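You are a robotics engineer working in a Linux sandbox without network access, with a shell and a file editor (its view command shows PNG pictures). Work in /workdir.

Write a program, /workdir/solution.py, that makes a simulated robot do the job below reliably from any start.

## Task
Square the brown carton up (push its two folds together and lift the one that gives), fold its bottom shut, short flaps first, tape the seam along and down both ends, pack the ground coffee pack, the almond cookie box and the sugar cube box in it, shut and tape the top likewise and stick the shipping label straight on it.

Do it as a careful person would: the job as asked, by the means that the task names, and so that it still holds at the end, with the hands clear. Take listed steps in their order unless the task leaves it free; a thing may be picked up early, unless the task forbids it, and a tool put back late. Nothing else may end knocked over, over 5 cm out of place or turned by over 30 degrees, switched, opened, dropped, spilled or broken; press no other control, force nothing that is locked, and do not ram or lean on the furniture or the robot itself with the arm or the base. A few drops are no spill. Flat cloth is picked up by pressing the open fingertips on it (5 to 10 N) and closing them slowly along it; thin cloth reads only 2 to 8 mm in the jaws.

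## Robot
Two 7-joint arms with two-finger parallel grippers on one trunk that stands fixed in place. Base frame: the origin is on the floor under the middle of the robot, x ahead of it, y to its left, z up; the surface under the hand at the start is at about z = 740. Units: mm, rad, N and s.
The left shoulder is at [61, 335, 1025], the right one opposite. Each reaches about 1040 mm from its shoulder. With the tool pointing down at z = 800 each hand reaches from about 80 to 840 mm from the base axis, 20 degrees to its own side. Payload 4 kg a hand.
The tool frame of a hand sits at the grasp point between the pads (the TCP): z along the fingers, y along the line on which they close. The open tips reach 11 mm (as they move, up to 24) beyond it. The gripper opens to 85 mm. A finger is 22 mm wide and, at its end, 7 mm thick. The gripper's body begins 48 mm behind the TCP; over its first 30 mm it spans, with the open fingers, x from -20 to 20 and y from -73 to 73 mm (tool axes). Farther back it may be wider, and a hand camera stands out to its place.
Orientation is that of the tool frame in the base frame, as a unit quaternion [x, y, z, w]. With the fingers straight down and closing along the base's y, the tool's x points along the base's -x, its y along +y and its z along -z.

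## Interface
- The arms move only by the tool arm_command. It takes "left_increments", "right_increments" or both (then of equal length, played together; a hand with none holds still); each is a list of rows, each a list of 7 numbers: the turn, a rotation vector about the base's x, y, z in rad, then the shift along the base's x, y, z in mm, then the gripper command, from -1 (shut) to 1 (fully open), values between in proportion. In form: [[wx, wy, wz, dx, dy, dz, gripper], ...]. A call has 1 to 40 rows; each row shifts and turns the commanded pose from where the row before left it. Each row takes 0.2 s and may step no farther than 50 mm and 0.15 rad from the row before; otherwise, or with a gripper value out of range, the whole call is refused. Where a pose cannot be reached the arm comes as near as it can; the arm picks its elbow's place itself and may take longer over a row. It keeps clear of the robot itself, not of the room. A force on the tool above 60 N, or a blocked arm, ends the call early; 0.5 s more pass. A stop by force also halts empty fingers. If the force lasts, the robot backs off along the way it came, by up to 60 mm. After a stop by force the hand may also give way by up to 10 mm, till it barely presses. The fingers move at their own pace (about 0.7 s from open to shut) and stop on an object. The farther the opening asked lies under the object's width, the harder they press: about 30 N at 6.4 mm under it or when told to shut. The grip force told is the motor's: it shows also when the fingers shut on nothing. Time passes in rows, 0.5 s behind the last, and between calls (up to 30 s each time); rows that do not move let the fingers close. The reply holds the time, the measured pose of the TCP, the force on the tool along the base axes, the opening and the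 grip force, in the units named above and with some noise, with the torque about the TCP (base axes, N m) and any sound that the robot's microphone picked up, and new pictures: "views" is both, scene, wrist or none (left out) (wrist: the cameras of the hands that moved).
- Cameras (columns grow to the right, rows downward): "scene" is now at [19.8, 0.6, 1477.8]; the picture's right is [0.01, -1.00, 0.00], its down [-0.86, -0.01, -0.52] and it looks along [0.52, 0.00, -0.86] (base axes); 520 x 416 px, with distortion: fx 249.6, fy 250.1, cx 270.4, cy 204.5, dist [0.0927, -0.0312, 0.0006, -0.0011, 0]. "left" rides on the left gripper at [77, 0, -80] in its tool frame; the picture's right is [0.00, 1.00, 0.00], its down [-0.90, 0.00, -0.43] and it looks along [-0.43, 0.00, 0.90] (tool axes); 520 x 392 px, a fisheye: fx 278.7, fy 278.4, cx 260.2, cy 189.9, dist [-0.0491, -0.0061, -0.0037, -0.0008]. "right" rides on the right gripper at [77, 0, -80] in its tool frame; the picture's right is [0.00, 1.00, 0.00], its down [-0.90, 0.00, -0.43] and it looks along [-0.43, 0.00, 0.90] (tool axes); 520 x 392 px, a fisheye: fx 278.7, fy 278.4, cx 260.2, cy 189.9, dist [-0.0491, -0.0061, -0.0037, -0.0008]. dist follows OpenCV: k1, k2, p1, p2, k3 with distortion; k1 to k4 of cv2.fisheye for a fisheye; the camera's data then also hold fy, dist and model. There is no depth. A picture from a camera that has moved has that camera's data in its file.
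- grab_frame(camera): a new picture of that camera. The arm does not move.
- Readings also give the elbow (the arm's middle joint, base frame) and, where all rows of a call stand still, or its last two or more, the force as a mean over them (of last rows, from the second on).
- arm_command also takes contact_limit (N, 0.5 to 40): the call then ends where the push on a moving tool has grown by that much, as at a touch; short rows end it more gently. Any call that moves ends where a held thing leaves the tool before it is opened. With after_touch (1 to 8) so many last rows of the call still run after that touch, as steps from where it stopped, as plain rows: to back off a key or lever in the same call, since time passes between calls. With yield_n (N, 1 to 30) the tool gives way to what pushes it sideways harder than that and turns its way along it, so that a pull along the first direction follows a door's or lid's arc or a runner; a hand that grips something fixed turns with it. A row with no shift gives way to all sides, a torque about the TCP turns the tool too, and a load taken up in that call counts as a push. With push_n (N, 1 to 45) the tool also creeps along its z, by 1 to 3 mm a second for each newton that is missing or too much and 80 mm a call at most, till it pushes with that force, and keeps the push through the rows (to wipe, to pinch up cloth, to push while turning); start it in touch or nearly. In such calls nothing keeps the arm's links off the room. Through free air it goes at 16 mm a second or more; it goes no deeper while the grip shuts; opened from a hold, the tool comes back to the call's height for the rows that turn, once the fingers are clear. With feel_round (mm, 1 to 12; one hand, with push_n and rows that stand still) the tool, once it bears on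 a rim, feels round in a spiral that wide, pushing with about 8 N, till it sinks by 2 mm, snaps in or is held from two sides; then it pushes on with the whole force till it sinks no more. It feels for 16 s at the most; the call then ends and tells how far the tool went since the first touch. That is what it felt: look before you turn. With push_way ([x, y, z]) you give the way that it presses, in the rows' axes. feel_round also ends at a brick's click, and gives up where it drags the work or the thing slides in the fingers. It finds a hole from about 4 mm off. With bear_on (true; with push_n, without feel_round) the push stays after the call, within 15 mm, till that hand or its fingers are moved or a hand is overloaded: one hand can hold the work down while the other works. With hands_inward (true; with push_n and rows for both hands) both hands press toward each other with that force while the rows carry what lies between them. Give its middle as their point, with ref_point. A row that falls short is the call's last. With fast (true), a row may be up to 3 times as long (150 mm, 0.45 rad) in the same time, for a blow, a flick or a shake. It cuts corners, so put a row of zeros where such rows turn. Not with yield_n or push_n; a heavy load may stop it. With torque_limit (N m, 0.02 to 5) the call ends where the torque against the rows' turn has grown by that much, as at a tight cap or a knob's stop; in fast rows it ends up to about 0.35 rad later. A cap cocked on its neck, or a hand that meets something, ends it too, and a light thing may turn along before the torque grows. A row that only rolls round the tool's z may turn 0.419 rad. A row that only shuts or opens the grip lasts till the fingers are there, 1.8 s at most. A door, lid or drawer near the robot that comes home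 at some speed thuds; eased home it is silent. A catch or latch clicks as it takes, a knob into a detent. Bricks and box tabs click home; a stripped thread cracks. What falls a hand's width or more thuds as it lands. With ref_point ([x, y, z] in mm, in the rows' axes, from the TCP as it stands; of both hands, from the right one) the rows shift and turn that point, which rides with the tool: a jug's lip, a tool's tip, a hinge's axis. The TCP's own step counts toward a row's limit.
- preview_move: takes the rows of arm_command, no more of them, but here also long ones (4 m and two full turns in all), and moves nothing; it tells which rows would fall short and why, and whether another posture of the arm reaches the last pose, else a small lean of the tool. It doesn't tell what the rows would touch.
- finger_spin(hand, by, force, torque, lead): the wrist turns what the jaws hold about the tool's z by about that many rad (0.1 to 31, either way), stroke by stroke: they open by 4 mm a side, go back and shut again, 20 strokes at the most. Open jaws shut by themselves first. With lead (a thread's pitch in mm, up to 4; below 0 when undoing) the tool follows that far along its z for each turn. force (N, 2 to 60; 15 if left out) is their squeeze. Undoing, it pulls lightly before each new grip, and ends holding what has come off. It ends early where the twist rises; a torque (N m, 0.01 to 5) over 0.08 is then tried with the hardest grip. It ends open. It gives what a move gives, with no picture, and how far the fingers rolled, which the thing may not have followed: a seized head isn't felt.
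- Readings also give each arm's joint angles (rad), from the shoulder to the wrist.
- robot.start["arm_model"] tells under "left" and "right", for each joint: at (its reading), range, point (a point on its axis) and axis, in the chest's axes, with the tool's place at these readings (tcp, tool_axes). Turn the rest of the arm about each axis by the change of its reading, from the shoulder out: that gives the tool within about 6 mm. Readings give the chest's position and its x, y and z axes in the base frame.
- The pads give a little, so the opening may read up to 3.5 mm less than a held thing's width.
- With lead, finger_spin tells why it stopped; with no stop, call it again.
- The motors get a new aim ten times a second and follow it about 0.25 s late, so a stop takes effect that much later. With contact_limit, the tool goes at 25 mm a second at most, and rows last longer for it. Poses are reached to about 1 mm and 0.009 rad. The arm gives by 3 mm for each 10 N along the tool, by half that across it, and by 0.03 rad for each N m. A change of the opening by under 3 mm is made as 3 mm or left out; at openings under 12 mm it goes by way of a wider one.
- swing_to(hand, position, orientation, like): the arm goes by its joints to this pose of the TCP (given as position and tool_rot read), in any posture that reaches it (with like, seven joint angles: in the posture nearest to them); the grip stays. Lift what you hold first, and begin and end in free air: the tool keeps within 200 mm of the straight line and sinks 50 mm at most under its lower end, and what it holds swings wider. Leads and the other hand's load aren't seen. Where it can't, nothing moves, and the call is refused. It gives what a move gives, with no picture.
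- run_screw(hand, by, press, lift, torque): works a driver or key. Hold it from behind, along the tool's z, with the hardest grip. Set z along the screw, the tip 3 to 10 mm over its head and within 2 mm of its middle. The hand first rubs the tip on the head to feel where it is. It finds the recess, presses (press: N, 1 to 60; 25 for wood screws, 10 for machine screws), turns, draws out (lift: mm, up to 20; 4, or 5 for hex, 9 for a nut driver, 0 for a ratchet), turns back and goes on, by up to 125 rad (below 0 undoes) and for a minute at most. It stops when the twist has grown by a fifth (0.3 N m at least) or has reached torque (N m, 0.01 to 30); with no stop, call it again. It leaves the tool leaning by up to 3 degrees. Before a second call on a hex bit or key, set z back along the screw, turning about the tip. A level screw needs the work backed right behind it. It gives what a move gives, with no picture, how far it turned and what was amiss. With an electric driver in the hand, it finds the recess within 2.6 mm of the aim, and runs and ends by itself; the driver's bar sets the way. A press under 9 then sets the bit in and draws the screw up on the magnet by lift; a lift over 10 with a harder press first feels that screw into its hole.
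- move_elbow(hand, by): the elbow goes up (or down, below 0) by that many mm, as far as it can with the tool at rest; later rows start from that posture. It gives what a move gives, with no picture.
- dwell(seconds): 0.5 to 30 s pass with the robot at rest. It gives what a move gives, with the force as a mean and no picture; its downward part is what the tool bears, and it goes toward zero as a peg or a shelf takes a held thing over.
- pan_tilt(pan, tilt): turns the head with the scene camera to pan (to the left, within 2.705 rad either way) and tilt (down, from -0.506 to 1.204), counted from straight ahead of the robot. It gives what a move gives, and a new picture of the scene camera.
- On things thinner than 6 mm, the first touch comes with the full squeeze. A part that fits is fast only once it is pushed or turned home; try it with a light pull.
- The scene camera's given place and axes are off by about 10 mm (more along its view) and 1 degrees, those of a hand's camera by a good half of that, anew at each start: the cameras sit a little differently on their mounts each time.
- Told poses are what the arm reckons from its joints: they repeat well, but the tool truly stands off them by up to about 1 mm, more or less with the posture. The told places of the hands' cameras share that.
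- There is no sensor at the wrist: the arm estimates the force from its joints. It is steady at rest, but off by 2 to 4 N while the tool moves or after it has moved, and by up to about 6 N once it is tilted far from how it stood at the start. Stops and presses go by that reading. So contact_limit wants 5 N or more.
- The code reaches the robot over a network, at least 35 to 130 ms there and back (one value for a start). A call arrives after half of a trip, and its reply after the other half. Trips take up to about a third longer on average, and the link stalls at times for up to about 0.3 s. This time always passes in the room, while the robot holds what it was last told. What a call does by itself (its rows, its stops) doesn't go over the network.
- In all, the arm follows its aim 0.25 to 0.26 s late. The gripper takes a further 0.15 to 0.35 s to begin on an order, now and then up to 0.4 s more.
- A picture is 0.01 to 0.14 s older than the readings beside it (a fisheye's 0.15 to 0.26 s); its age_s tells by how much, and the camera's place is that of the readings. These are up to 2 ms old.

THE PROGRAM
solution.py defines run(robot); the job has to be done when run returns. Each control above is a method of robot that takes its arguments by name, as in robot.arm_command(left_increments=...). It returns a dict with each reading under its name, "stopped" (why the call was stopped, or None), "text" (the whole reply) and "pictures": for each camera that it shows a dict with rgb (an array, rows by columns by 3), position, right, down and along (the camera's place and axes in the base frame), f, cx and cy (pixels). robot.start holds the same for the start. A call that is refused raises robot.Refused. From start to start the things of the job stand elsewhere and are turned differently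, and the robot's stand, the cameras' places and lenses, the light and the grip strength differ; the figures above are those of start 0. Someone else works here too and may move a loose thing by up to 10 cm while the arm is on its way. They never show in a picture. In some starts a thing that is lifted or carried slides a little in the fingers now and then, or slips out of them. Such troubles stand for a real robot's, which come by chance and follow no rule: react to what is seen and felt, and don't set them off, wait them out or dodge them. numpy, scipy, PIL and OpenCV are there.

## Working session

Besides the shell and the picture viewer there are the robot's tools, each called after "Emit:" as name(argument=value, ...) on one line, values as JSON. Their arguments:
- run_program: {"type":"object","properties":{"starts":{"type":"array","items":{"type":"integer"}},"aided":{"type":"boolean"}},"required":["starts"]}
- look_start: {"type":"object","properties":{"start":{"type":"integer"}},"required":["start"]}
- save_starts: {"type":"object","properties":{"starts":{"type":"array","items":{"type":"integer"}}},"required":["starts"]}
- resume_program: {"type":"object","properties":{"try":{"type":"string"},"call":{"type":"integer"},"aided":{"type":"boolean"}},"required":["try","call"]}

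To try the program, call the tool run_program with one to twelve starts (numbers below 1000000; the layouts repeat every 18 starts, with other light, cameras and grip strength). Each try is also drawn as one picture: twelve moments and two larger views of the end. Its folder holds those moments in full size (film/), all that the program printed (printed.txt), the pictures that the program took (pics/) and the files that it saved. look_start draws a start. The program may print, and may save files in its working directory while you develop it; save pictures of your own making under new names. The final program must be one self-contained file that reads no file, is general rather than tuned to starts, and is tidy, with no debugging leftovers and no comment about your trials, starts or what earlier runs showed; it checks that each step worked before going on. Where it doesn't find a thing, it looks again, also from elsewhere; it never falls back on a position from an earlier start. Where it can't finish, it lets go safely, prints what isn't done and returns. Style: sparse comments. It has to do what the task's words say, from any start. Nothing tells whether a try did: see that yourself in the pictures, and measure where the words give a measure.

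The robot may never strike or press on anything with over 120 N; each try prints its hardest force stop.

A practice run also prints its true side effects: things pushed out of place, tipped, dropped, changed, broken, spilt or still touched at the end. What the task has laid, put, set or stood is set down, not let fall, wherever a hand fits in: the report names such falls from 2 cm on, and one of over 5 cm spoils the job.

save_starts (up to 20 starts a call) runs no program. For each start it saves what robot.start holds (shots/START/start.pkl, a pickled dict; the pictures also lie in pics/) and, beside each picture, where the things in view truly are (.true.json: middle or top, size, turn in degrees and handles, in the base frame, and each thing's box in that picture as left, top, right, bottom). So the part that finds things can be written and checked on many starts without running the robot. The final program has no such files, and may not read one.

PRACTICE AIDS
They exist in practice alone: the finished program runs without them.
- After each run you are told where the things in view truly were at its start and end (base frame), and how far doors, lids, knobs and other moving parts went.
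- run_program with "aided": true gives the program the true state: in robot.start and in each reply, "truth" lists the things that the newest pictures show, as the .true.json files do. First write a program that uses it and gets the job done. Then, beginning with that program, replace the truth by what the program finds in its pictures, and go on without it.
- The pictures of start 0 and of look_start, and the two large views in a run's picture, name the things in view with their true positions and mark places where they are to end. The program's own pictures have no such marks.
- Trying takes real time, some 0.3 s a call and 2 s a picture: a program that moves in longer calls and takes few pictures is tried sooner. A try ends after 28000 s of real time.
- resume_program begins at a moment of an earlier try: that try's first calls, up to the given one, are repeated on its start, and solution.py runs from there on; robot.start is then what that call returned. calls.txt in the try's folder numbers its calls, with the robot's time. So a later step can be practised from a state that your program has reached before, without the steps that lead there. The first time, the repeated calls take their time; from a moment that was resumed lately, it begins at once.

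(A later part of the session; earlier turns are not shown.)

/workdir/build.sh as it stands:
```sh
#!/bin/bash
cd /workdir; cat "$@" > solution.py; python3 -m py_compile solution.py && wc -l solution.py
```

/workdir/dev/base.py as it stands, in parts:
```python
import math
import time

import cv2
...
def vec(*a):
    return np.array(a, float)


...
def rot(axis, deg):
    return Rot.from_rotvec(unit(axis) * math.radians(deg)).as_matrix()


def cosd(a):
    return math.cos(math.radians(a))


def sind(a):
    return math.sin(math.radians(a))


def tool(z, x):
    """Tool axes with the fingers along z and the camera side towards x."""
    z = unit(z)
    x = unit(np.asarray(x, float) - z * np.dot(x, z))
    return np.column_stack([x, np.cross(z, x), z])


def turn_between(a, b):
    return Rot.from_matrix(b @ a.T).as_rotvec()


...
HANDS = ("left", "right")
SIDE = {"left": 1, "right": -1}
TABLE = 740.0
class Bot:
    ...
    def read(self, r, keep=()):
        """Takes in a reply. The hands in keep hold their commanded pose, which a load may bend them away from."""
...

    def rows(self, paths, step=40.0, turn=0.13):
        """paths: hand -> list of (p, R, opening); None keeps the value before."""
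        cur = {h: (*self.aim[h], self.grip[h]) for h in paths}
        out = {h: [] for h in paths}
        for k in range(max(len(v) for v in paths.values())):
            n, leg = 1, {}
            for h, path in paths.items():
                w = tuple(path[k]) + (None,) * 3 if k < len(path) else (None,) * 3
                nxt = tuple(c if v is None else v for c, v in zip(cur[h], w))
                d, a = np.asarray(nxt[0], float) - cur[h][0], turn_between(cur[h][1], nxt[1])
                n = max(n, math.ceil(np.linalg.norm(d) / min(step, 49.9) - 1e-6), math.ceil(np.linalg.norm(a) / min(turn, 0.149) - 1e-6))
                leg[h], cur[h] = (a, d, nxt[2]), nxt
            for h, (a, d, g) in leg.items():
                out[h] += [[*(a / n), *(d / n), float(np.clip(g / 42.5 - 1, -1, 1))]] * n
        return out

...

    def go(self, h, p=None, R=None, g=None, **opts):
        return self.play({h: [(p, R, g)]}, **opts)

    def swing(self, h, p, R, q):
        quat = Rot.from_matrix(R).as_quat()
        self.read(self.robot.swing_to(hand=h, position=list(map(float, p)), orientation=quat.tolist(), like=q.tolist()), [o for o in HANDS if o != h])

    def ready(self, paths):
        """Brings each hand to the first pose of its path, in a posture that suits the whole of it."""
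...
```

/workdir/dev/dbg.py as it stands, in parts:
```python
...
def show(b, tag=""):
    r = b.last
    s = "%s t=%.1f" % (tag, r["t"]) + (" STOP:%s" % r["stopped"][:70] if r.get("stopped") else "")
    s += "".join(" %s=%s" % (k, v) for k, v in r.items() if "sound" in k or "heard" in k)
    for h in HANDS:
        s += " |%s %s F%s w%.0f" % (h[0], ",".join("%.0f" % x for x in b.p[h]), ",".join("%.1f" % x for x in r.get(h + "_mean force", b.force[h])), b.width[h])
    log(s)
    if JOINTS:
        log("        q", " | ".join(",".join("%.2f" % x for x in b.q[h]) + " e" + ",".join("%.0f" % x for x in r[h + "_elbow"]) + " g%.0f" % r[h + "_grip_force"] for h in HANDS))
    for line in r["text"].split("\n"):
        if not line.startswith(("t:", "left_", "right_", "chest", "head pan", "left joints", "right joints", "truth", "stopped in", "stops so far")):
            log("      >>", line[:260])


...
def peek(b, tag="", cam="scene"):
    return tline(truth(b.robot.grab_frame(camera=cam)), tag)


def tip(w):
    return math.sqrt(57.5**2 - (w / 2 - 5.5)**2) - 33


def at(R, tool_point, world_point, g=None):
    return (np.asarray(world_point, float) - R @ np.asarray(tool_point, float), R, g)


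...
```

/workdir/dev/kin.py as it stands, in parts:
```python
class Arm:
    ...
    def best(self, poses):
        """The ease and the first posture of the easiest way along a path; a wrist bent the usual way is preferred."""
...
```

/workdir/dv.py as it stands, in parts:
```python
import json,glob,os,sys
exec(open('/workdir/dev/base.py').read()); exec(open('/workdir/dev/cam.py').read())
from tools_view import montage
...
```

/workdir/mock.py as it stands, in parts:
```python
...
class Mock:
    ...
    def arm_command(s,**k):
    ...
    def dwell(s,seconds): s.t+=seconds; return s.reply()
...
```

```bash
cd /workdir && ./lg 016_start4 3 80 140; echo; ./lg 016_start22 7 80 | grep -v "^   ready" | cut -c1-120 | sed -n '1,32p'
```

```text
open t=11.3 |l 393,-73,962 F1.5,2.5,10.0 w51 |r 426,-251,764 F2.5,-4.0,-0.5 w50
   T  c=397,-92,842 yaw=-80.0 tilt=84 bw=84 lw=96 rw=96
open t=14.6 |l 403,-128,961 F0.7,-0.1,7.1 w51 |r 453,-410,895 F1.7,0.3,0.5 w50
   T  c=402,-120,842 yaw=100.0 tilt=100 bw=80 lw=100 rw=100
over t=17.7 |l 416,-212,915 F1.0,-0.5,1.8 w50 |r 464,-468,954 F1.6,0.5,-0.2 w50
   T  c=407,-155,819 yaw=100.0 tilt=132 bw=48 lw=132
back t=20.7 |l 390,-63,965 F-0.5,0.0,-0.2 w50 |r 464,-468,954 F1.7,0.5,-0.1 w50
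   T  c=394,-80,843 yaw=-80.0 tilt=85 bw=95 lw=85 rw=85
let go t=22.2 |l 390,-63,1015 F0.6,0.4,-0.4 w50 |r 464,-468,954 F1.7,0.5,-0.1 w50
   T  c=390,-54,836 yaw=-80.0 tilt=69 bw=111 lw=69 rw=69
   T  c=390,-54,836 yaw=-80.0 tilt=69 bw=111 lw=69 rw=69
   T  c=390,-54,836 yaw=-80.0 tilt=69 bw=111 lw=69 rw=69
tube [ 408.22299414 -159.79235351  740.        ] 69.0
   ready left -1.00 0.18 [ 0.17  0.94  0.3   2.47 -1.68  1.84  1.78]
   ready right 0.59 0.59 None
ready t=36.2 |l 373,38,975 F0.2,0.3,-0.3 w60 |r 432,-296,975 F0.6,-0.9,0.3 w60
pre clamp t=37.6 |l 376,19,865 F-0.3,-0.9,0.4 w60 |r 428,-276,865 F1.8,-1.3,-0.3 w60
   T  c=390,-54,836 yaw=-80.0 tilt=69 bw=111 lw=69 rw=69
near t=40.3 |l 390,-50,866 F1.2,-0.8,1.6 w60 |r 428,-270,865 F2.2,-1.8,0.5 w60
   T  c=397,-93,837 yaw=-80.0 tilt=70 bw=110 lw=70 rw=70
near t=41.5 |l 390,-58,864 F0.2,1.6,0.4 w60 |r 426,-261,866 F0.7,-2.7,1.5 w60
   T  c=397,-97,838 yaw=-80.0 tilt=73 bw=107 lw=73 rw=73
near t=42.8 |l 391,-64,866 F0.0,2.3,1.7 w60 |r 425,-256,864 F1.9,-3.2,0.7 w61
   T  c=397,-93,842 yaw=-80.0 tilt=81 bw=99 lw=81 rw=81
clamped t=44.6 |l 393,-70,865 F-2.0,12.2,3.2 w61 |r 424,-251,865 F2.8,-13.1,2.0 w62
   T  c=396,-90,843 yaw=-81.0 tilt=90 bw=90 lw=90 rw=90
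turned t=49.7 |l 477,-94,926 F-2.5,9.4,-0.8 w61 |r 525,-277,927 F4.2,-9.9,0.6 w61
   T  c=463,-121,913 yaw=-165.0 tilt=89 bw=91 lw=89 rw=89
low t=51.6 |l 476,-94,879 F-1.2,9.9,-0.1 w61 |r 525,-277,881 F4.2,-10.4,-0.5 w61
set t=53.1 |l 478,-93,874 F-1.5,10.5,5.4 w61 |r 525,-277,873 F3.1,-11.1,2.4 w62
   T  c=464,-121,861 yaw=-165.0 tilt=90 bw=92 ft=2 lw=88 rw=88
free t=54.3 STOP:row 3 (left hand): the held thing left the tool; the comman |l 467,-59,893 F0.6,-0.7,0.0 w60 |r 534,-310,894 F1.7,1.1,0.3 w
   T  c=464,-120,861 yaw=-164.0 tilt=90 bw=93 lw=87 rw=87
[('front bottom flap', [464.0, -120.0, 912.0]), ('back bottom flap', [495.0, -260.0, 912.0]), ('left bottom flap', [577.0, -163.0, 908.0]), 
swung t=63.2 |l 416,52,1031 F1.1,0.6,-1.1 w60 |r 534,-310,893 F1.7,1.1,-0.1 w60
swung t=66.5 |l 416,52,1031 F1.2,0.0,-0.8 w60 |r 506,-286,1061 F0.6,1.1,-0.4 w60
pre short t=68.3 |l 416,52,1031 F0.4,0.3,-0.6 w60 |r 602,-158,990 F0.2,-0.2,0.4 w0
short 90 t=71.8 |l 415,52,1031 F0.4,0.5,-0.4 w60 |r 540,-173,964 F4.4,0.2,41.7 w0
   T  c=429,-117,861 yaw=-161.0 tilt=90 bw=107 lb=4 lw=73 rw=73
let t=74.3 |l 415,52,1031 F0.1,0.2,-0.8 w60 |r 480,-190,1041 F1.2,-0.2,0.5 w0
   T  c=420,-120,861 yaw=-162.0 tilt=90 bw=107 lw=73 rw=73
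short 125 t=78.8 |l 415,52,1031 F0.0,0.1,0.3 w60 |r 538,-174,920 F0.2,0.8,5.8 w0
   T  c=493,-92,894 yaw=-176.0 tilt=92 bb=-3 bw=93 lb=111 lw=87 rw=87
let t=81.4 |l 415,52,1031 F-0.4,-0.1,0.1 w60 |r 480,-190,1042 F1.8,0.6,0.6 w0
   T  c=398,-101,861 yaw=-174.0 tilt=90 bw=94 lb=60 lw=86 rw=86
pre short t=83.1 |l 415,51,1031 F0.9,-0.4,-0.4 w60 |r 358,-222,990 F0.8,0.5,0.1 w0
short 90 t=86.7 |l 415,52,1031 F1.1,-0.6,-0.5 w60 |r 426,-204,937 F0.9,0.5,0.3 w0
   T  c=399,-107,868 yaw=-174.0 tilt=93 bb=-2 bw=94 lb=60 lw=86 rw=86
let t=89.1 |l 415,52,1031 F1.6,-0.3,0.6 w60 |r 480,-190,1041 F0.4,1.2,-0.2 w0
   T  c=406,-106,861 yaw=-176.0 tilt=90 bb=-2 bw=94 lb=60 lw=86 rw=86
short 125 t=93.6 |l 415,52,1031 F1.3,-0.1,0.7 w60 |r 423,-206,917 F-0.8,0.5,0.7 w0
   T  c=408,-118,871 yaw=-177.0 tilt=94 bb=-2 bw=94 lb=60 lw=86 rw=86
let t=96.2 |l 415,52,1031 F0.9,-0.2,0.3 w60 |r 480,-190,1042 F1.5,-0.6,-0.4 w0
   T  c=414,-121,861 yaw=-179.0 tilt=90 bb=-2 bw=94 lb=60 lw=86 rw=86
pre long t=101.1 |l 453,-86,973 F0.8,0.3,0.3 w50 |r 508,-294,971 F1.5,-0.6,-0.2 w50
long t=104.7 |l 460,-116,966 F-7.5,16.4,3.3 w51 |r 501,-265,969 F8.8,-16.2,1.8 w56
   T  c=421,-165,861 yaw=-169.0 tilt=83 bb=17 bw=97 fb=-7 ft=-3 lb=60 lw=83 rw=83
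long t=106.5 STOP:row 4 (right hand): the held thing left the tool; the comma |l 466,-122,951 F-0.5,3.8,1.5 w52 |r 499,-261,961 F4.0,-4.3,2.
   T  c=439,-147,861 yaw=-180.0 tilt=87 bb=17 bw=97 fb=-7 ft=4 lb=60 lw=83 rw=83
long off t=108.1 |l 455,-85,1011 F0.8,0.3,0.5 w50 |r 508,-297,1019 F1.2,0.8,0.5 w50
   T  c=435,-140,861 yaw=-180.0 tilt=90 bb=6 bw=94 fb=-2 lb=60 lw=86 rw=86
   T  c=435,-140,861 yaw=-180.0 tilt=90 bb=6 bw=94 fb=-2 lb=60 lw=86 rw=86

over t=18.6 |l 417,-213,916 F0.1,-0.5,2.7 w49 |r 463,-469,954 F0.1,0.1,2.9 w50
   T  c=410,-156,820 yaw=100.0 tilt=132 bw=48 lw=132
back t=35.3 STOP:row 3 (left hand): the held thing left the tool; the comman |l 414,-192,930 F0.0,0.3,0.3 w49 |r 463,-46
   T  c=408,-145,827 yaw=100.0 tilt=125 bw=55 lw=125
let go t=36.9 |l 413,-192,980 F-0.3,-0.9,0.0 w49 |r 463,-469,954 F0.0,-0.1,2.8 w50
   T  c=398,-83,843 yaw=-80.0 tilt=87 bw=93 lw=87 rw=87
   T  c=398,-82,843 yaw=-80.0 tilt=87 bw=93 lw=87 rw=87
   T  c=398,-82,843 yaw=-80.0 tilt=87 bw=93 lw=87 rw=87
tube [ 410.99958884 -158.66895     740.        ] 86.7
ready t=52.9 |l 385,-13,975 F-2.0,-0.2,-1.4 w60 |r 434,-294,976 F-0.5,1.8,2.2 w60
pre clamp t=54.3 |l 389,-34,865 F-3.2,0.1,-1.3 w60 |r 431,-275,865 F1.7,0.8,4.2 w60
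   T  c=398,-82,843 yaw=-80.0 tilt=87 bw=93 lw=87 rw=87
near t=56.0 |l 391,-50,865 F-2.9,1.3,0.0 w60 |r 431,-269,865 F0.7,0.0,2.8 w60
   T  c=398,-82,843 yaw=-80.0 tilt=87 bw=93 lw=87 rw=87
near t=57.4 |l 394,-57,865 F-1.9,0.8,-0.9 w60 |r 428,-260,865 F0.5,0.8,0.5 w60
   T  c=398,-82,843 yaw=-80.0 tilt=87 bw=93 lw=87 rw=87
near t=59.0 |l 394,-63,865 F-2.1,0.3,-1.5 w60 |r 428,-255,865 F0.0,0.6,0.1 w60
   T  c=398,-86,843 yaw=-80.0 tilt=87 bw=93 lw=87 rw=87
clamped t=61.0 |l 396,-69,864 F-6.6,12.3,0.1 w62 |r 428,-250,865 F2.2,-12.0,2.2 w62
   T  c=399,-88,843 yaw=-110.0 tilt=90 bw=90 lw=90 rw=90
turned t=66.2 |l 476,-94,926 F-4.1,10.1,-0.4 w60 |r 526,-278,927 F0.1,-7.7,2.4 w60
   T  c=462,-121,914 yaw=-165.0 tilt=90 bw=90 lw=90 rw=90
low t=68.2 |l 477,-94,879 F-3.5,8.9,-1.4 w60 |r 525,-278,882 F0.1,-7.8,3.9 w60
set t=69.8 |l 478,-94,873 F-3.6,10.9,3.4 w61 |r 526,-278,873 F-1.0,-8.4,7.8 w61
   T  c=463,-122,861 yaw=-165.0 tilt=90 bw=91 lw=89 rw=89
free t=71.2 STOP:row 3 (left hand): the held thing left the tool; the comman |l 465,-54,897 F-1.1,1.2,-1.0 w59 |r 536,-3
   T  c=462,-121,861 yaw=-165.0 tilt=90 bw=91 lw=89 rw=89
[('back bottom flap', [498.0, -260.0, 912.0]), ('front bottom flap', [462.0, -121.0, 912.0]), ('left bottom flap', [579.
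swung t=80.2 |l 416,52,1031 F-0.4,0.1,0.0 w59 |r 536,-316,896 F-0.9,0.1,3.5 w59
swung t=83.5 |l 416,52,1031 F0.4,0.2,-0.7 w59 |r 506,-287,1061 F-0.5,-0.2,0.5 w59
pre short t=85.4 |l 416,51,1031 F-0.2,0.1,-0.9 w59 |r 601,-158,990 F1.2,1.2,0.3 w0
short 110 t=89.4 |l 415,52,1032 F-0.3,-0.1,-0.7 w59 |r 541,-170,964 F0.8,0.1,60.9 w0
```

View /workdir/runs/016_start4/film.png

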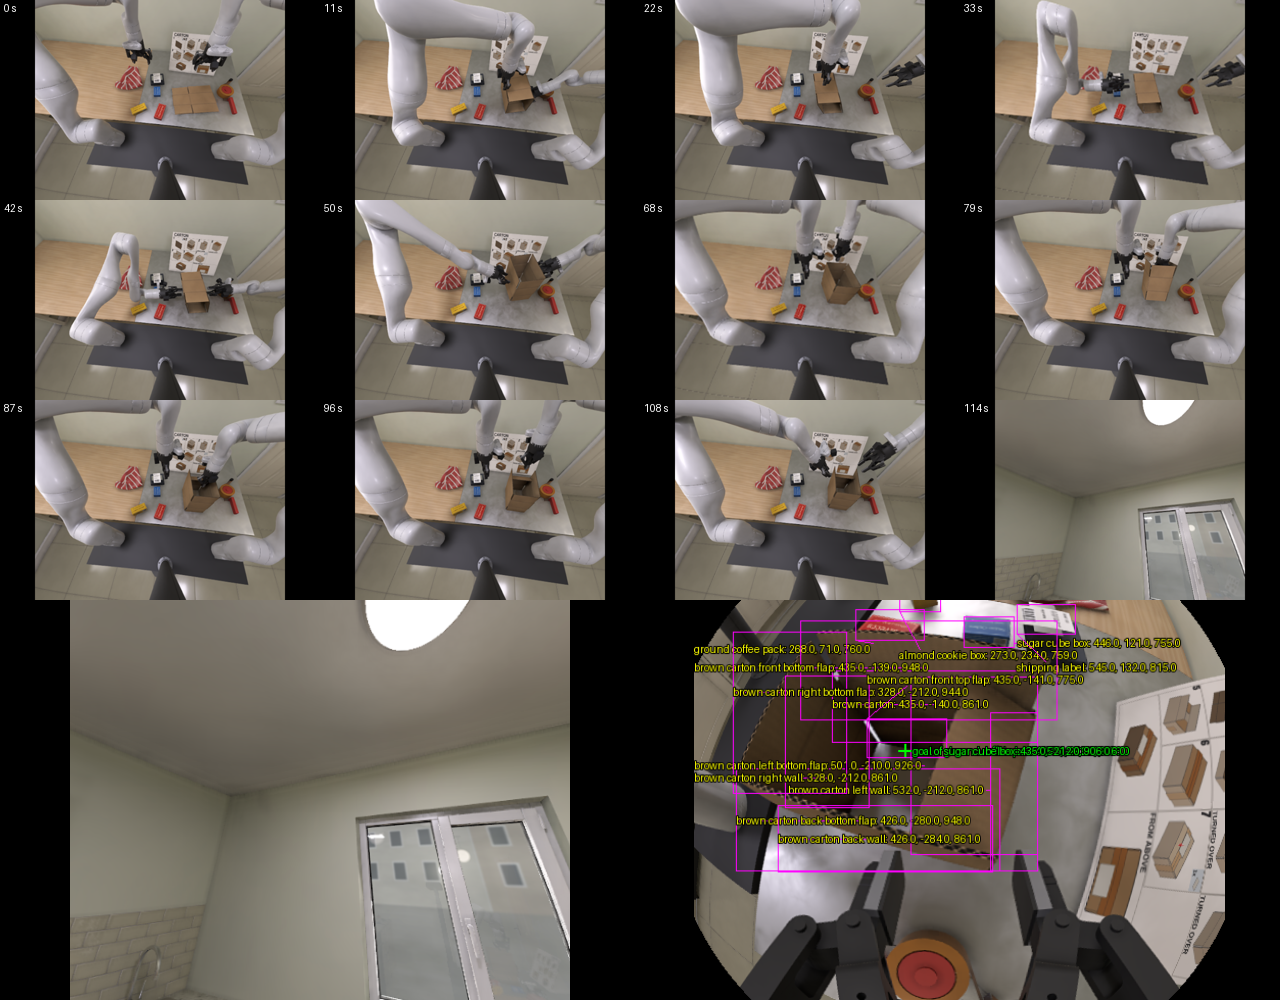

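```bash
cd /workdir
sed -n 1,75p dev/e2.py; grep -n "" runs/016_start22/calls.txt | sed -n '22,38p' | cut -c1-110; grep -h "held thing" runs/016_start22/log.txt | tail -2; cat dev/cam.py
```

```text
def gun_axes(u, th):
    t = math.radians(th)
    xg, yg = -Z * math.cos(t) + u * math.sin(t), -u * math.cos(t) - Z * math.sin(t)
    return np.column_stack([xg, yg, np.cross(xg, yg)])


def grip_in_gun(tau):
    return vec(-43, -17, 1), rot(Y, -tau) @ tool(-Z, X)


def measure(b, robot):
    for cam in ("right", "scene"):
        t = truth(robot.grab_frame(camera=cam)).get("red tape gun")
        if t:
            break
    if not t:
        log("   no gun")
        return grip_in_gun(0)
    R, p = b.R["right"], b.p["right"]
    c, h = R.T @ (vec(*t["centre"]) - p), R.T @ (vec(*t["handles"][0]) - p)
    d = c - h
    tau = math.degrees(math.atan2(d[2], d[0]))
    Rg = grip_in_gun(tau)[1]
    pg = -Rg @ c
    log("   gun tau %.1f grip at" % tau, np.round(pg), "tilt", t["tilt"], "d", np.round(d))
    return vec(pg[0], -17, pg[2]), Rg


def v_gun(b, robot, tau, press, th0, hold, cut):
    b.play({"left": [(vec(450, 180, 1000), tool(-Z, -Y))], "right": [(vec(450, -380, 1000), tool(-Z, Y))]}, step=50, turn=0.4)
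    b.play({"right": [(None, tool(-Z, X))]}, turn=0.4); show(b, "home")
    G, c = rot(Z, 3), vec(461, -443, 769)
    pg, Rg = grip_in_gun(tau)
    g, R = c + G @ pg, G @ Rg
    b.play({"right": [(g + Z * 90, R, 50), (g + Z * 25,)]}, settle=1); show(b, "over gun")
    b.go("right", g, step=5, contact_limit=8, settle=1); show(b, "at gun")
    b.go("right", g=0, settle=5, views="wrist"); show(b, "gripped")
    measure(b, robot)
    b.go("right", g + Z * 150, step=20, settle=4, views="wrist"); show(b, "lifted")
    pg, Rg = measure(b, robot)
    u = -X

    def pose(roller, th):
        A = gun_axes(u, th)
        return roller + A @ (pg - vec(141, -50, 0)), A @ Rg

    r0 = vec(480, -220, 753 + 12.5)
    lp = view_pose(vec(420, -10, 800), vec(420, -220, 775), -Z)
    if hold:
        lp = (vec(400, -90, 772 + 20), tool(-Z - 0.7 * Y, Y), 60)
    b.play({"left": [(None, tool(-Z, X))]}, turn=0.4)
    b.play({"right": [(vec(480, -380, 1050),), pose(r0 + Z * 80, th0)], "left": [(None, tool(-Z, Y)), (lp[0] + vec(0, 30, 120), lp[1], 60 if hold else 85)]}); show(b, "up")
    pg, Rg = measure(b, robot)
    b.play({"right": [pose(r0 + Z * 10, th0)], "left": [lp]}, settle=3, views="both"); show(b, "over")
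    if hold:
        b.go("left", b.p["left"] - Z * 50, step=5, contact_limit=12); show(b, "hold")
        b.go("left", b.p["left"] - Z * 3)
    b.go("right", b.p["right"] - Z * 30, step=3, contact_limit=6); show(b, "touch")
    b.play({"right": [(None,)]}, settle=6, push_n=press, push_way=[0, 0, -1]); show(b, "press")
    b.look("left")
    b.go("right", b.p["right"] + u * 50, step=6, settle=1, push_n=press, push_way=[0, 0, -1]); show(b, "lay")
    b.look("left")
    b.go("right", b.p["right"] + u * 40, step=6, settle=1, push_n=press, push_way=[0, 0, -1], views="scene"); show(b, "lay")
    b.look("left")
    pg, Rg = measure(b, robot)
    p = b.p["right"] - pose(vec(0, 0, 0), th0)[0]
    log("roller", p)
    if cut == "lift":
        b.play({"right": [pose(p + Z * 30 + u * 25, th0)]}, step=6, settle=3); show(b, "raised")
        b.look("left")
        for th in (20, 45, 65):
            b.play({"right": [pose(p + Z * (30 + max(0, th - 35) * 0.8) + u * (25 + (th + 10) * 0.3), th)]}, step=15, settle=3); show(b, "tilt %d" % th)
            b.look("left")
22:22 54.5 s grab_frame
23:23 56.0 s arm_command
24:24 56.1 s grab_frame
25:25 57.4 s arm_command
26:26 57.5 s grab_frame
27:27 59.0 s arm_command
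28:28 59.1 s grab_frame
29:29 61.0 s arm_command
30:30 61.1 s grab_frame
31:31 66.2 s arm_command
32:32 66.3 s grab_frame
33:33 68.2 s arm_command
34:34 69.8 s arm_command
35:35 70.0 s grab_frame
36:36 71.2 s arm_command
37:37 71.4 s grab_frame
38:38 80.2 s swing_to
free t=71.2 STOP:stopped in row 3 (left hand): the held thing left the tool; the comman |l 465,-54,897 F-1.1,1.2,-1.0 w59 |r 536,-316,896 F-0.9,2.0,3.1 w59
long off t=113.4 STOP:stopped in row 3 (left hand): the held thing left the tool; the comman |l 462,-123,988 F0.2,-0.1,-0.9 w50 |r 499,-261,986 F0.3,2.2,1.0 w60


class View:
    """A picture with the camera that took it."""

    def __init__(self, pic):
        self.rgb = np.asarray(pic["rgb"])
        self.eye = vec(*pic["position"])
        self.axes = Rot.from_matrix(np.column_stack([pic["right"], pic["down"], pic["along"]])).as_matrix()
        self.f = vec(pic["f"], pic.get("fy", pic["f"]))
        self.c = vec(pic["cx"], pic["cy"])
        self.k = np.zeros(5)
        d = np.asarray(pic.get("dist", []), float)
        self.k[:len(d)] = d
        self.fisheye = pic.get("model") == "fisheye"

    def project(self, P):
        q = (np.asarray(P, float) - self.eye) @ self.axes
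        x, y, z = q[..., 0], q[..., 1], q[..., 2]
        k = self.k
        if self.fisheye:
            r = np.maximum(np.hypot(x, y), 1e-9)
            t = np.arctan2(r, z)
            s = t * (1 + t**2 * (k[0] + t**2 * (k[1] + t**2 * (k[2] + t**2 * k[3])))) / r
            uv, bad = np.stack([x * s, y * s], -1), t > 1.25
        else:
            x, y = x / np.maximum(z, 1e-6), y / np.maximum(z, 1e-6)
            r = x * x + y * y
            s = 1 + r * (k[0] + r * (k[1] + r * k[4]))
            uv = np.stack([x * s + 2 * k[2] * x * y + k[3] * (r + 2 * x * x),
                           y * s + k[2] * (r + 2 * y * y) + 2 * k[3] * x * y], -1)
            bad = r > 2.6
        return np.where(bad[..., None], -1e4, uv * self.f + self.c)

    def rays(self, uv):
        uv = np.asarray(uv, float)
        K = np.array([[self.f[0], 0, self.c[0]], [0, self.f[1], self.c[1]], [0, 0, 1]])
        pts = uv.reshape(-1, 1, 2)
        xy = cv2.fisheye.undistortPoints(pts, K, self.k[:4]) if self.fisheye else cv2.undistortPoints(pts, K, self.k)
        d = np.concatenate([xy.reshape(-1, 2), np.ones((len(pts), 1))], 1) @ self.axes.T
        return (d / np.linalg.norm(d, axis=1, keepdims=True)).reshape(uv.shape[:-1] + (3,))

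    def at_height(self, uv, z):
        d = self.rays(uv)
        return self.eye + d * ((z - self.eye[2]) / d[..., 2])[..., None]

    def sample(self, P, image=None):
        uv = self.project(P).astype(np.float32)
        return cv2.remap(self.rgb if image is None else image, uv[..., 0], uv[..., 1], cv2.INTER_LINEAR)
```

```bash
cd /workdir && python3 - <<'E'
s=open('dev/base.py').read()
a=s.index("    def rows(self, paths")
b=s.index("    def go(self, h")
new='''    def steps(self, paths, step, turn):
        """paths: hand -> list of (p, R, opening), where None keeps the value before. Gives the pose of each row."""
        cur = {h: (*self.aim[h], self.grip[h]) for h in paths}
        out = {h: [] for h in paths}
        for k in range(max(len(v) for v in paths.values())):
            n, legs = 1, {}
            for h, path in paths.items():
                w = (tuple(path[k]) if k < len(path) else ()) + (None,) * 3
                p, R, g = (c if v is None else v for c, v in zip(cur[h], w))
                d, a = np.asarray(p, float) - cur[h][0], turn_between(cur[h][1], R)
                n = max(n, math.ceil(np.linalg.norm(d) / min(step, 49.9) - 1e-6), math.ceil(np.linalg.norm(a) / min(turn, 0.149) - 1e-6))
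                legs[h], cur[h] = (*cur[h][:2], d, a, g), (p, R, g)
            for h, (p, R, d, a, g) in legs.items():
                out[h] += [(p + d * i / n, Rot.from_rotvec(a * i / n).as_matrix() @ R, g) for i in range(1, n + 1)]
        return out

    def play(self, paths, step=50.0, turn=0.15, settle=0, views=None, carrying=False, **opts):
        """Moves the hands through their paths together. Unless they carry something, a lost touch doesn't end the move."""
        poses = {h: v + v[-1:] * settle for h, v in self.steps(paths, step, turn).items()}
        while True:
            rows = {}
            for h, v in poses.items():
                legs = zip([self.aim[h]] + v[:39], v[:40])
                rows[h + "_increments"] = [[*map(float, turn_between(a[1], c[1])), *map(float, c[0] - a[0]), float(np.clip(c[2] / 42.5 - 1, -1, 1))] for a, c in legs]
            last = len(v) <= 40
            r = self.robot.arm_command(**rows, **opts, **({"views": views} if views and last else {}))
            self.short = "out of reach" in r["text"]
            row = re.search(r"row (\\d+)", r["stopped"] or "")
            n = min(int(row[1]) if row else 40, len(v))
            for h, v in poses.items():
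                self.aim[h], self.grip[h] = v[n - 1][:2], v[n - 1][2]
            lost = r["stopped"] or self.short or "push_n" in opts
            self.read(r, [h for h in HANDS if not (lost and h in poses)])
            if "left the tool" in (r["stopped"] or "") and not carrying and "push_n" not in opts:
                poses = self.steps({h: v[n - 1:] for h, v in poses.items()}, 50, 0.15)
            elif r["stopped"] or self.short or last:
                return r
            else:
                poses = {h: v[40:] for h, v in poses.items()}

'''
s=s[:a]+new+s[b:]
s=s.replace("import math\n","import math\nimport re\n")
open('dev/base.py','w').write(s)
E
cat > dev/e4.py <<'E'


def touch_pose(R, point, n, w):
    """The pose in which the fingertips, pushing along n, just touch the plane through point."""
    reach = 11 * abs(R[:, 0] @ n) + (w / 2 + 7) * abs(R[:, 1] @ n)
    return at(R, (0, 0, tip(w)), point - n * reach, w)


def flap_pose(R, hinge, out, a, r, lift, w):
    n = -Z * sind(a) - out * cosd(a)
    return touch_pose(R, hinge + (Z * cosd(a) - out * sind(a)) * r - n * (4 + lift), n, w)


def fold(b, hands, angles, hold, w):
    """hands: hand -> (R, hinge, out)"""
    radius = lambda a: np.interp(a, (0, 90, 125), (48, 46, 40))
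    first = {h: flap_pose(*v, 0, 48, 22, w) for h, v in hands.items()}
    clear = {h: (first[h][0] + Z * 50, *first[h][1:]) for h in hands}
    b.ready({h: [clear[h], first[h]] + [flap_pose(*v, a, radius(a), 0, w) for a in (45, 90, angles[-1][-1])] for h, v in hands.items()}); show(b, "ready")
    b.play({h: [first[h]] for h in hands}, settle=1); show(b, "outside")
    for part in angles:
        b.play({h: [flap_pose(*v, a, radius(a), 0, w) for a in part] for h, v in hands.items()}, step=13, settle=2); show(b, "fold %d" % part[-1])
        peek(b)
    b.robot.dwell(seconds=hold)
    b.play({h: [(None,)] for h in hands}, settle=2); show(b, "held")
    b.play({h: [flap_pose(*v, a, radius(a), 0, w) for a in range(part[-1] - 10, 60, -15)] + [(flap_pose(*v, 60, 46, 0, w)[0] + Z * 80 + v[2] * 30,)] for h, v in hands.items()}, step=25, settle=1); show(b, "off")
    peek(b)
    b.robot.dwell(seconds=5)
    peek(b)


def run(robot):
    b = Bot(robot)
    c, e1 = vec(480, -190, TABLE), rot(Z, 15)[:, 0]
    e2 = np.cross(Z, e1)
    b.play({h: [(b.p[h] + Z * 150 + e2 * SIDE[h] * 20,)] for h in HANDS}); show(b, "up")
    hands = {"left": (tool(-Z + e1 * 0.45, -e2), c + Z * 168 - e1 * 100, -e1), "right": (tool(-Z - e1 * 0.15, e2), c + Z * 168 + e1 * 100, e1)}
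    for h in ("right", "left"):
        R = hands[h][0]
        p = hands[h][1] + Z * 150 + hands[h][2] * 30 - e2 * 30 * (h == "right")
        b.swing(h, p, R, b.arm[h].best([(p, R), (p - Z * 150, R)])[1]); show(b, "swung")
    fold(b, hands, [(0, 15, 30, 45), (60, 75, 90), (100, 110, 118, 125)], 15, 0)
    b.play({h: [(c + Z * 330 + e2 * SIDE[h] * 150,)] for h in HANDS})
    hands = {h: (tool(-Z - e2 * SIDE[h] * 1.15, -e2 * SIDE[h]), c + Z * 172 + e2 * SIDE[h] * 70, e2 * SIDE[h]) for h in HANDS}
    fold(b, hands, [(0, 15, 30, 45), (60, 75, 90), (100, 108)], 20, 60)
E
./build.sh dev/base.py dev/cam.py dev/kin.py dev/dbg.py dev/e4.py; python3 mock.py 4; cat tmp/log.txt | grep -v "^   T" | cut -c1-150 | head -30
```

```text
391 solution.py
start 4
  t=80 calls=33 pics=10
up t=1.4 |l 495,232,1161 F0.0,0.0,0.0 w85 |r 435,-183,1214 F0.0,0.0,0.0 w85
        q -0.20,0.41,-0.72,1.07,0.27,1.75,2.70 e242,373,1402 g0 | -0.10,0.32,-0.77,1.02,0.23,1.88,2.57 e186,-355,1426 g0
      >> 
swung t=3.9 |l 495,232,1161 F0.0,0.0,0.0 w85 |r 613,-185,1058 F0.0,0.0,0.0 w85
        q -0.20,0.41,-0.72,1.07,0.27,1.75,2.70 e242,373,1402 g0 | 0.25,0.82,0.00,0.59,0.00,1.88,1.58 e186,-355,1426 g0
      >> 
swung t=6.4 |l 354,-224,1058 F0.0,0.0,0.0 w85 |r 613,-185,1058 F0.0,0.0,0.0 w85
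        q 1.03,0.90,-0.90,0.71,1.09,1.82,-0.17 e242,373,1402 g0 | 0.25,0.82,0.00,0.59,0.00,1.88,1.58 e186,-355,1426 g0
      >> 
   ready left -0.29 -0.29 [ 1.02  0.91 -0.9   0.81  1.08  1.76 -0.26]
   ready right 0.46 0.46 None
ready t=7.2 |l 343,-227,1028 F0.0,0.0,0.0 w0 |r 612,-155,1030 F0.0,0.0,0.0 w0
        q 1.02,0.92,-0.91,0.81,1.09,1.76,-0.26 e242,373,1402 g0 | 0.30,0.84,-0.00,0.64,-0.00,1.81,1.53 e186,-355,1426 g0
      >> 
outside t=8.4 |l 343,-227,978 F0.0,0.0,0.0 w0 |r 612,-155,980 F0.0,0.0,0.0 w0
        q 0.98,0.95,-0.91,0.94,1.09,1.66,-0.35 e242,373,1402 g0 | 0.30,0.83,-0.01,0.81,-0.00,1.65,1.53 e186,-355,1426 g0
      >> 
fold 45 t=11.0 |l 401,-211,968 F0.0,0.0,0.0 w0 |r 554,-170,971 F0.0,0.0,0.0 w0
        q 0.88,0.96,-0.90,0.94,1.11,1.61,-0.27 e242,373,1402 g0 | 0.30,0.67,-0.02,1.16,0.00,1.47,1.52 e186,-355,1426 g0
      >> 
fold 90 t=13.1 |l 418,-207,937 F0.0,0.0,0.0 w0 |r 536,-175,937 F0.0,0.0,0.0 w0
        q 0.85,1.00,-0.89,0.98,1.13,1.55,-0.28 e242,373,1402 g0 | 0.30,0.65,-0.02,1.30,0.00,1.34,1.52 e186,-355,1426 g0
      >> 
fold 125 t=15.0 |l 411,-208,915 F0.0,0.0,0.0 w0 |r 544,-173,916 F0.0,0.0,0.0 w0
        q 0.85,1.01,-0.89,1.02,1.14,1.51,-0.33 e242,373,1402 g0 | 0.30,0.69,-0.02,1.30,0.00,1.30,1.52 e186,-355,1426 g0
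      >> 
held t=31.3 |l 411,-208,915 F0.0,0.0,0.0 w0 |r 544,-173,916 F0.0,0.0,0.0 w0
        q 0.85,1.01,-0.89,1.02,1.14,1.51,-0.33 e242,373,1402 g0 | 0.30,0.69,-0.02,1.30,0.00,1.30,1.52 e186,-355,1426 g0
      >> 
off t=33.7 |l 381,-217,1037 F0.0,0.0,0.0 w0 |r 574,-165,1041 F0.0,0.0,0.0 w0
```

```bash
cd /workdir && python3 - <<'E'
s=open('dev/e4.py').read()
a=s.index('    hands = {"left": (tool(-Z + e1')
b=s.index("    fold(b, hands, [(0, 15, 30, 45), (60, 75, 90), (100, 110")
s=s[:a]+'''    hands = {"right": (tool(-Z + e1 * 0.2 + e2 * 0.4, e2), c + Z * 168 - e1 * 100, -e1), "left": (tool(-Z - e2 * 0.42, -e2), c + Z * 168 + e1 * 100, e1)}
    for h in ("right", "left"):
        R = hands[h][0]
        p = hands[h][1] + Z * 130 + hands[h][2] * 30 + e2 * 40 * SIDE[h]
        b.swing(h, p, R, b.arm[h].best([(p, R), (p - Z * 130 - e2 * 40 * SIDE[h], R)])[1]); show(b, "swung")
'''+s[b:]
open('dev/e4.py','w').write(s)
s=open('dev/dbg.py').read()
s=s.replace("if not line.startswith((","if line and not line.startswith((")
open('dev/dbg.py','w').write(s)
E
./build.sh dev/base.py dev/cam.py dev/kin.py dev/dbg.py dev/e4.py; python3 mock.py 4; grep -A1 "ready" tmp/log.txt | cut -c1-130
```

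```text
391 solution.py
start 4
  t=80 calls=33 pics=10
   ready right 0.65 0.65 None
   ready left 0.56 0.56 None
ready t=7.2 |l 606,-147,1028 F0.0,0.0,0.0 w0 |r 349,-234,1028 F0.0,0.0,0.0 w0
        q 0.33,1.03,-1.17,0.67,0.80,1.39,0.35 e242,373,1402 g0 | -0.78,-0.04,-0.63,2.04,-0.49,1.15,2.22 e186,-355,1426 g0
--
   ready left 0.26 0.50 [ 0.5   0.32  0.    1.94 -1.26  0.61  1.8 ]
   ready right 0.93 0.93 None
ready t=44.0 |l 450,-76,1022 F0.0,0.0,0.0 w60 |r 510,-304,1022 F0.0,0.0,0.0 w60
        q 0.50,0.32,0.00,1.94,-1.26,0.61,1.80 e242,373,1402 g0 | -0.70,0.76,-0.62,1.31,-0.36,1.56,2.05 e186,-355,1426 g0
```

Emit:
resume_program(try="016_start22", call=37, aided=true)

```text
start 22: the program ran to its end; ended at 177 s after 33 calls; force stops 2, the hardest at 73 N; side effects: coffee carton back bottom is still touched; coffee carton front bottom is still touched; picture: runs/017_start22/film.png
truly, at the start (base frame, mm): brown carton middle [401.0, -117.0, 742.0], turned -80.0 degrees; ground coffee pack middle [268.0, 71.0, 760.0], turned 168.0 degrees; brown carton inside top [357.0, -125.0, 813.0], turned -80.0 degrees; almond cookie box middle [273.0, 234.0, 759.0], turned 123.0 degrees; sugar cube box middle [446.0, 121.0, 755.0], turned -172.0 degrees; shipping label middle [545.0, 132.0, 815.0], turned -78.0 degrees; label feeder middle [574.0, 138.0, 777.0], turned -78.0 degrees; red napkin middle [552.0, 371.0, 748.0], its own corners [[522.0, 498.0, 741.0], [591.0, 316.0, 754.0], [569.0, 418.0, 755.0], [680.0, 365.0, 749.0]], 36% lying open; brown carton left wall middle [396.0, -87.0, 748.0], turned to 2.0 degrees (shut 90.0, open 0.0); brown carton left top flap middle [477.0, -73.0, 748.0], turned to 0.0 degrees (shut 90.0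, open 0.0); brown carton front top flap middle [486.0, -101.0, 742.0], turned to 0.0 degrees (shut 90.0, open 0.0); brown carton back wall middle [426.0, -254.0, 751.0], turned to 178.0 degrees (shut 90.0, open 0.0); brown carton back top flap middle [511.0, -239.0, 751.0], turned to 0.0 degrees (shut 90.0, open 0.0); brown carton left bottom flap middle [315.0, -102.0, 748.0], turned to 0.0 degrees (shut 90.0, open 0.0); brown carton front bottom flap middle [316.0, -132.0, 742.0], turned to 0.0 degrees (shut 90.0, open 0.0); brown carton back bottom flap middle [341.0, -270.0, 751.0], turned to 0.0 degrees (shut 90.0, open 0.0)
truly, at the end (base frame, mm): brown carton middle [457.0, -110.0, 942.0], turned -165.0 degrees; ground coffee pack middle [268.0, 71.0, 760.0], turned 168.0 degrees; brown carton inside top [478.0, -181.0, 983.0], turned -165.0 degrees; almond cookie box middle [273.0, 234.0, 759.0], turned 123.0 degrees; sugar cube box middle [446.0, 121.0, 755.0], turned -172.0 degrees; shipping label middle [545.0, 132.0, 815.0], turned -78.0 degrees; brown carton front bottom flap middle [464.0, -117.0, 1027.0], turned to 6.7 degrees (shut 90.0, open 0.0); brown carton back bottom flap middle [498.0, -248.0, 1022.0], turned to 6.7 degrees (shut 90.0, open 0.0); brown carton back wall middle [493.0, -249.0, 935.0], turned to 90.1 degrees (shut 90.0, open 0.0); brown carton right bottom flap middle [412.0, -199.0, 1004.0], turned to 64.8 degrees (shut 90.0, open 0.0); brown carton left bottom flap middle [546.0, -164.0, 996.0], turned to 65.1 degrees (shut 90.0, open 0.0); brown carton right wall middle [377.0, -206.0, 944.0], turned to 89.9 degrees (shut 90.0, open 0.0); brown carton left wall middle [573.0, -154.0, 933.0], turned to 89.9 degrees (shut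 90.0, open 0.0); brown carton front top flap middle [451.0, -107.0, 856.0], turned to -1.4 degrees (shut 90.0, open 0.0); brown carton back top flap middle [487.0, -246.0, 849.0], turned to 1.4 degrees (shut 90.0, open 0.0); brown carton right top flap middle [371.0, -204.0, 862.0], turned to 0.2 degrees (shut 90.0, open 0.0)
truly, parts that move: brown carton left wall turns from 90 (shut) to 0 (open) degrees: 2 at the start, 2 to 131.5 on the way, 89.9 at the end; brown carton left top flap turns from 90 (shut) to 0 (open) degrees: 0 at the start, 0 to 0 on the way, 0 at the end; brown carton front top flap turns from 90 (shut) to 0 (open) degrees: 0 at the start, -1.9 to 0.8 on the way, -1.4 at the end; brown carton back wall turns from 90 (shut) to 0 (open) degrees: 178 at the start, 48.5 to 178 on the way, 90.1 at the end; brown carton back top flap turns from 90 (shut) to 0 (open) degrees: 0 at the start, 0 to 4 on the way, 1.4 at the end; brown carton left bottom flap turns from 90 (shut) to 0 (open) degrees: 0 at the start, 0 to 108.5 on the way, 65.1 at the end; brown carton front bottom flap turns from 90 (shut) to 0 (open) degrees: 0 at the start, -1.5 to 7.1 on the way, 6.7 at the end; brown carton back bottom flap turns from 90 (shut) to 0 (open) degrees: 0 at the start, -1.5 to 7 on the way, 6.7 at the end
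```

```bash
cd /workdir && ./lg 017_start22 1 80 170
```

```text
up t=72.9 |l 462,-39,1044 F-1.0,-0.9,-0.3 w59 |r 540,-331,1044 F1.4,0.6,2.9 w59
swung t=82.8 |l 462,-40,1043 F-1.7,-0.6,-0.8 w59 |r 365,-262,1038 F0.4,0.0,3.3 w59
swung t=93.2 |l 595,-118,1038 F-0.1,0.1,0.4 w59 |r 365,-263,1038 F-0.5,0.5,3.3 w59
   ready right 0.66 0.66 None
   ready left 0.55 0.55 None
ready t=94.8 |l 606,-146,1028 F-0.3,0.4,-0.2 w0 |r 350,-234,1028 F-0.2,0.3,3.9 w0
outside t=96.1 |l 606,-146,979 F0.3,-1.7,-2.1 w0 |r 348,-234,978 F-0.3,-0.3,2.5 w0
fold 45 t=98.3 |l 554,-160,972 F3.2,1.1,0.9 w0 |r 405,-219,971 F-5.2,-0.6,5.2 w0
   T  c=451,-124,861 yaw=-162.0 tilt=90 bw=84 fb=-2 lb=37 lw=96 rb=38 rw=96
fold 90 t=100.7 |l 532,-167,942 F0.6,0.9,4.2 w0 |r 428,-214,942 F-2.1,-2.5,7.5 w0
   T  c=454,-122,861 yaw=-161.0 tilt=90 bb=-2 bw=87 fb=-2 lb=83 lw=93 rb=83 rw=93
fold 125 t=102.7 |l 533,-168,922 F-4.1,-0.9,6.5 w0 |r 426,-215,923 F4.2,2.9,16.2 w0
   T  c=455,-123,861 yaw=-161.0 tilt=90 bw=87 lb=108 lw=93 rb=108 rw=93
held t=119.8 |l 533,-168,922 F-3.7,-1.1,6.4 w0 |r 426,-215,923 F3.0,2.1,15.5 w0
off t=122.2 |l 570,-157,1043 F-0.7,0.0,-1.5 w0 |r 388,-224,1042 F-0.5,0.4,2.8 w0
   T  c=455,-122,861 yaw=-161.0 tilt=90 bw=88 lb=65 lw=92 rb=64 rw=92
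   T  c=455,-122,861 yaw=-161.0 tilt=90 bw=88 lb=65 lw=92 rb=64 rw=92
   ready left 0.26 0.50 [ 0.5   0.32  0.    1.94 -1.26  0.61  1.79]
   ready right 0.90 0.90 None
ready t=138.8 |l 449,-76,1022 F-1.1,0.3,-0.6 w60 |r 512,-304,1022 F-0.4,1.6,3.6 w60
outside t=140.0 |l 450,-76,972 F-1.6,0.3,0.1 w60 |r 512,-303,973 F-0.2,0.7,2.8 w60
fold 45 t=142.7 |l 472,-116,964 F-10.2,41.6,8.3 w87 |r 503,-269,964 F6.1,-41.1,11.1 w88
   T  c=471,-122,861 yaw=-166.0 tilt=90 bb=7 bt=4 bw=90 fb=7 ft=-2 lb=65 lw=90 rb=65 rw=90
fold 90 t=144.0 STOP:row 3 (right hand): the force on the tool passed its limit  |l 473,-112,966 F-6.5,15.5,6.3 w70 |r 507,-278,966 F1.9,-12.7,9.1 w67
   T  c=475,-124,861 yaw=-167.0 tilt=90 bb=7 bt=4 bw=90 fb=7 ft=-2 lb=65 lw=90 rb=65 rw=90
fold 108 t=146.0 STOP:row 7 (left hand): the force on the tool passed its limit a |l 474,-130,943 F-4.7,9.5,4.1 w88 |r 503,-259,937 F0.6,-7.0,6.1 w88
   T  c=476,-122,861 yaw=-167.0 tilt=90 bb=7 bt=2 bw=90 fb=7 lb=65 lw=90 rb=65 rw=90
held t=168.1 |l 474,-130,943 F-4.9,10.2,3.9 w88 |r 503,-259,937 F0.4,-7.2,7.1 w88
off t=170.6 |l 459,-115,1030 F-5.4,9.1,0.2 w80 |r 500,-264,1032 F2.0,-6.1,1.4 w79
   T  c=460,-123,936 yaw=-165.0 tilt=88 bb=7 bt=2 bw=90 fb=7 lb=65 lw=90 rb=64 rw=90
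   T  c=457,-110,942 yaw=-165.0 tilt=92 bb=7 bw=90 fb=7 lb=65 lw=90 rb=65 rw=90
```

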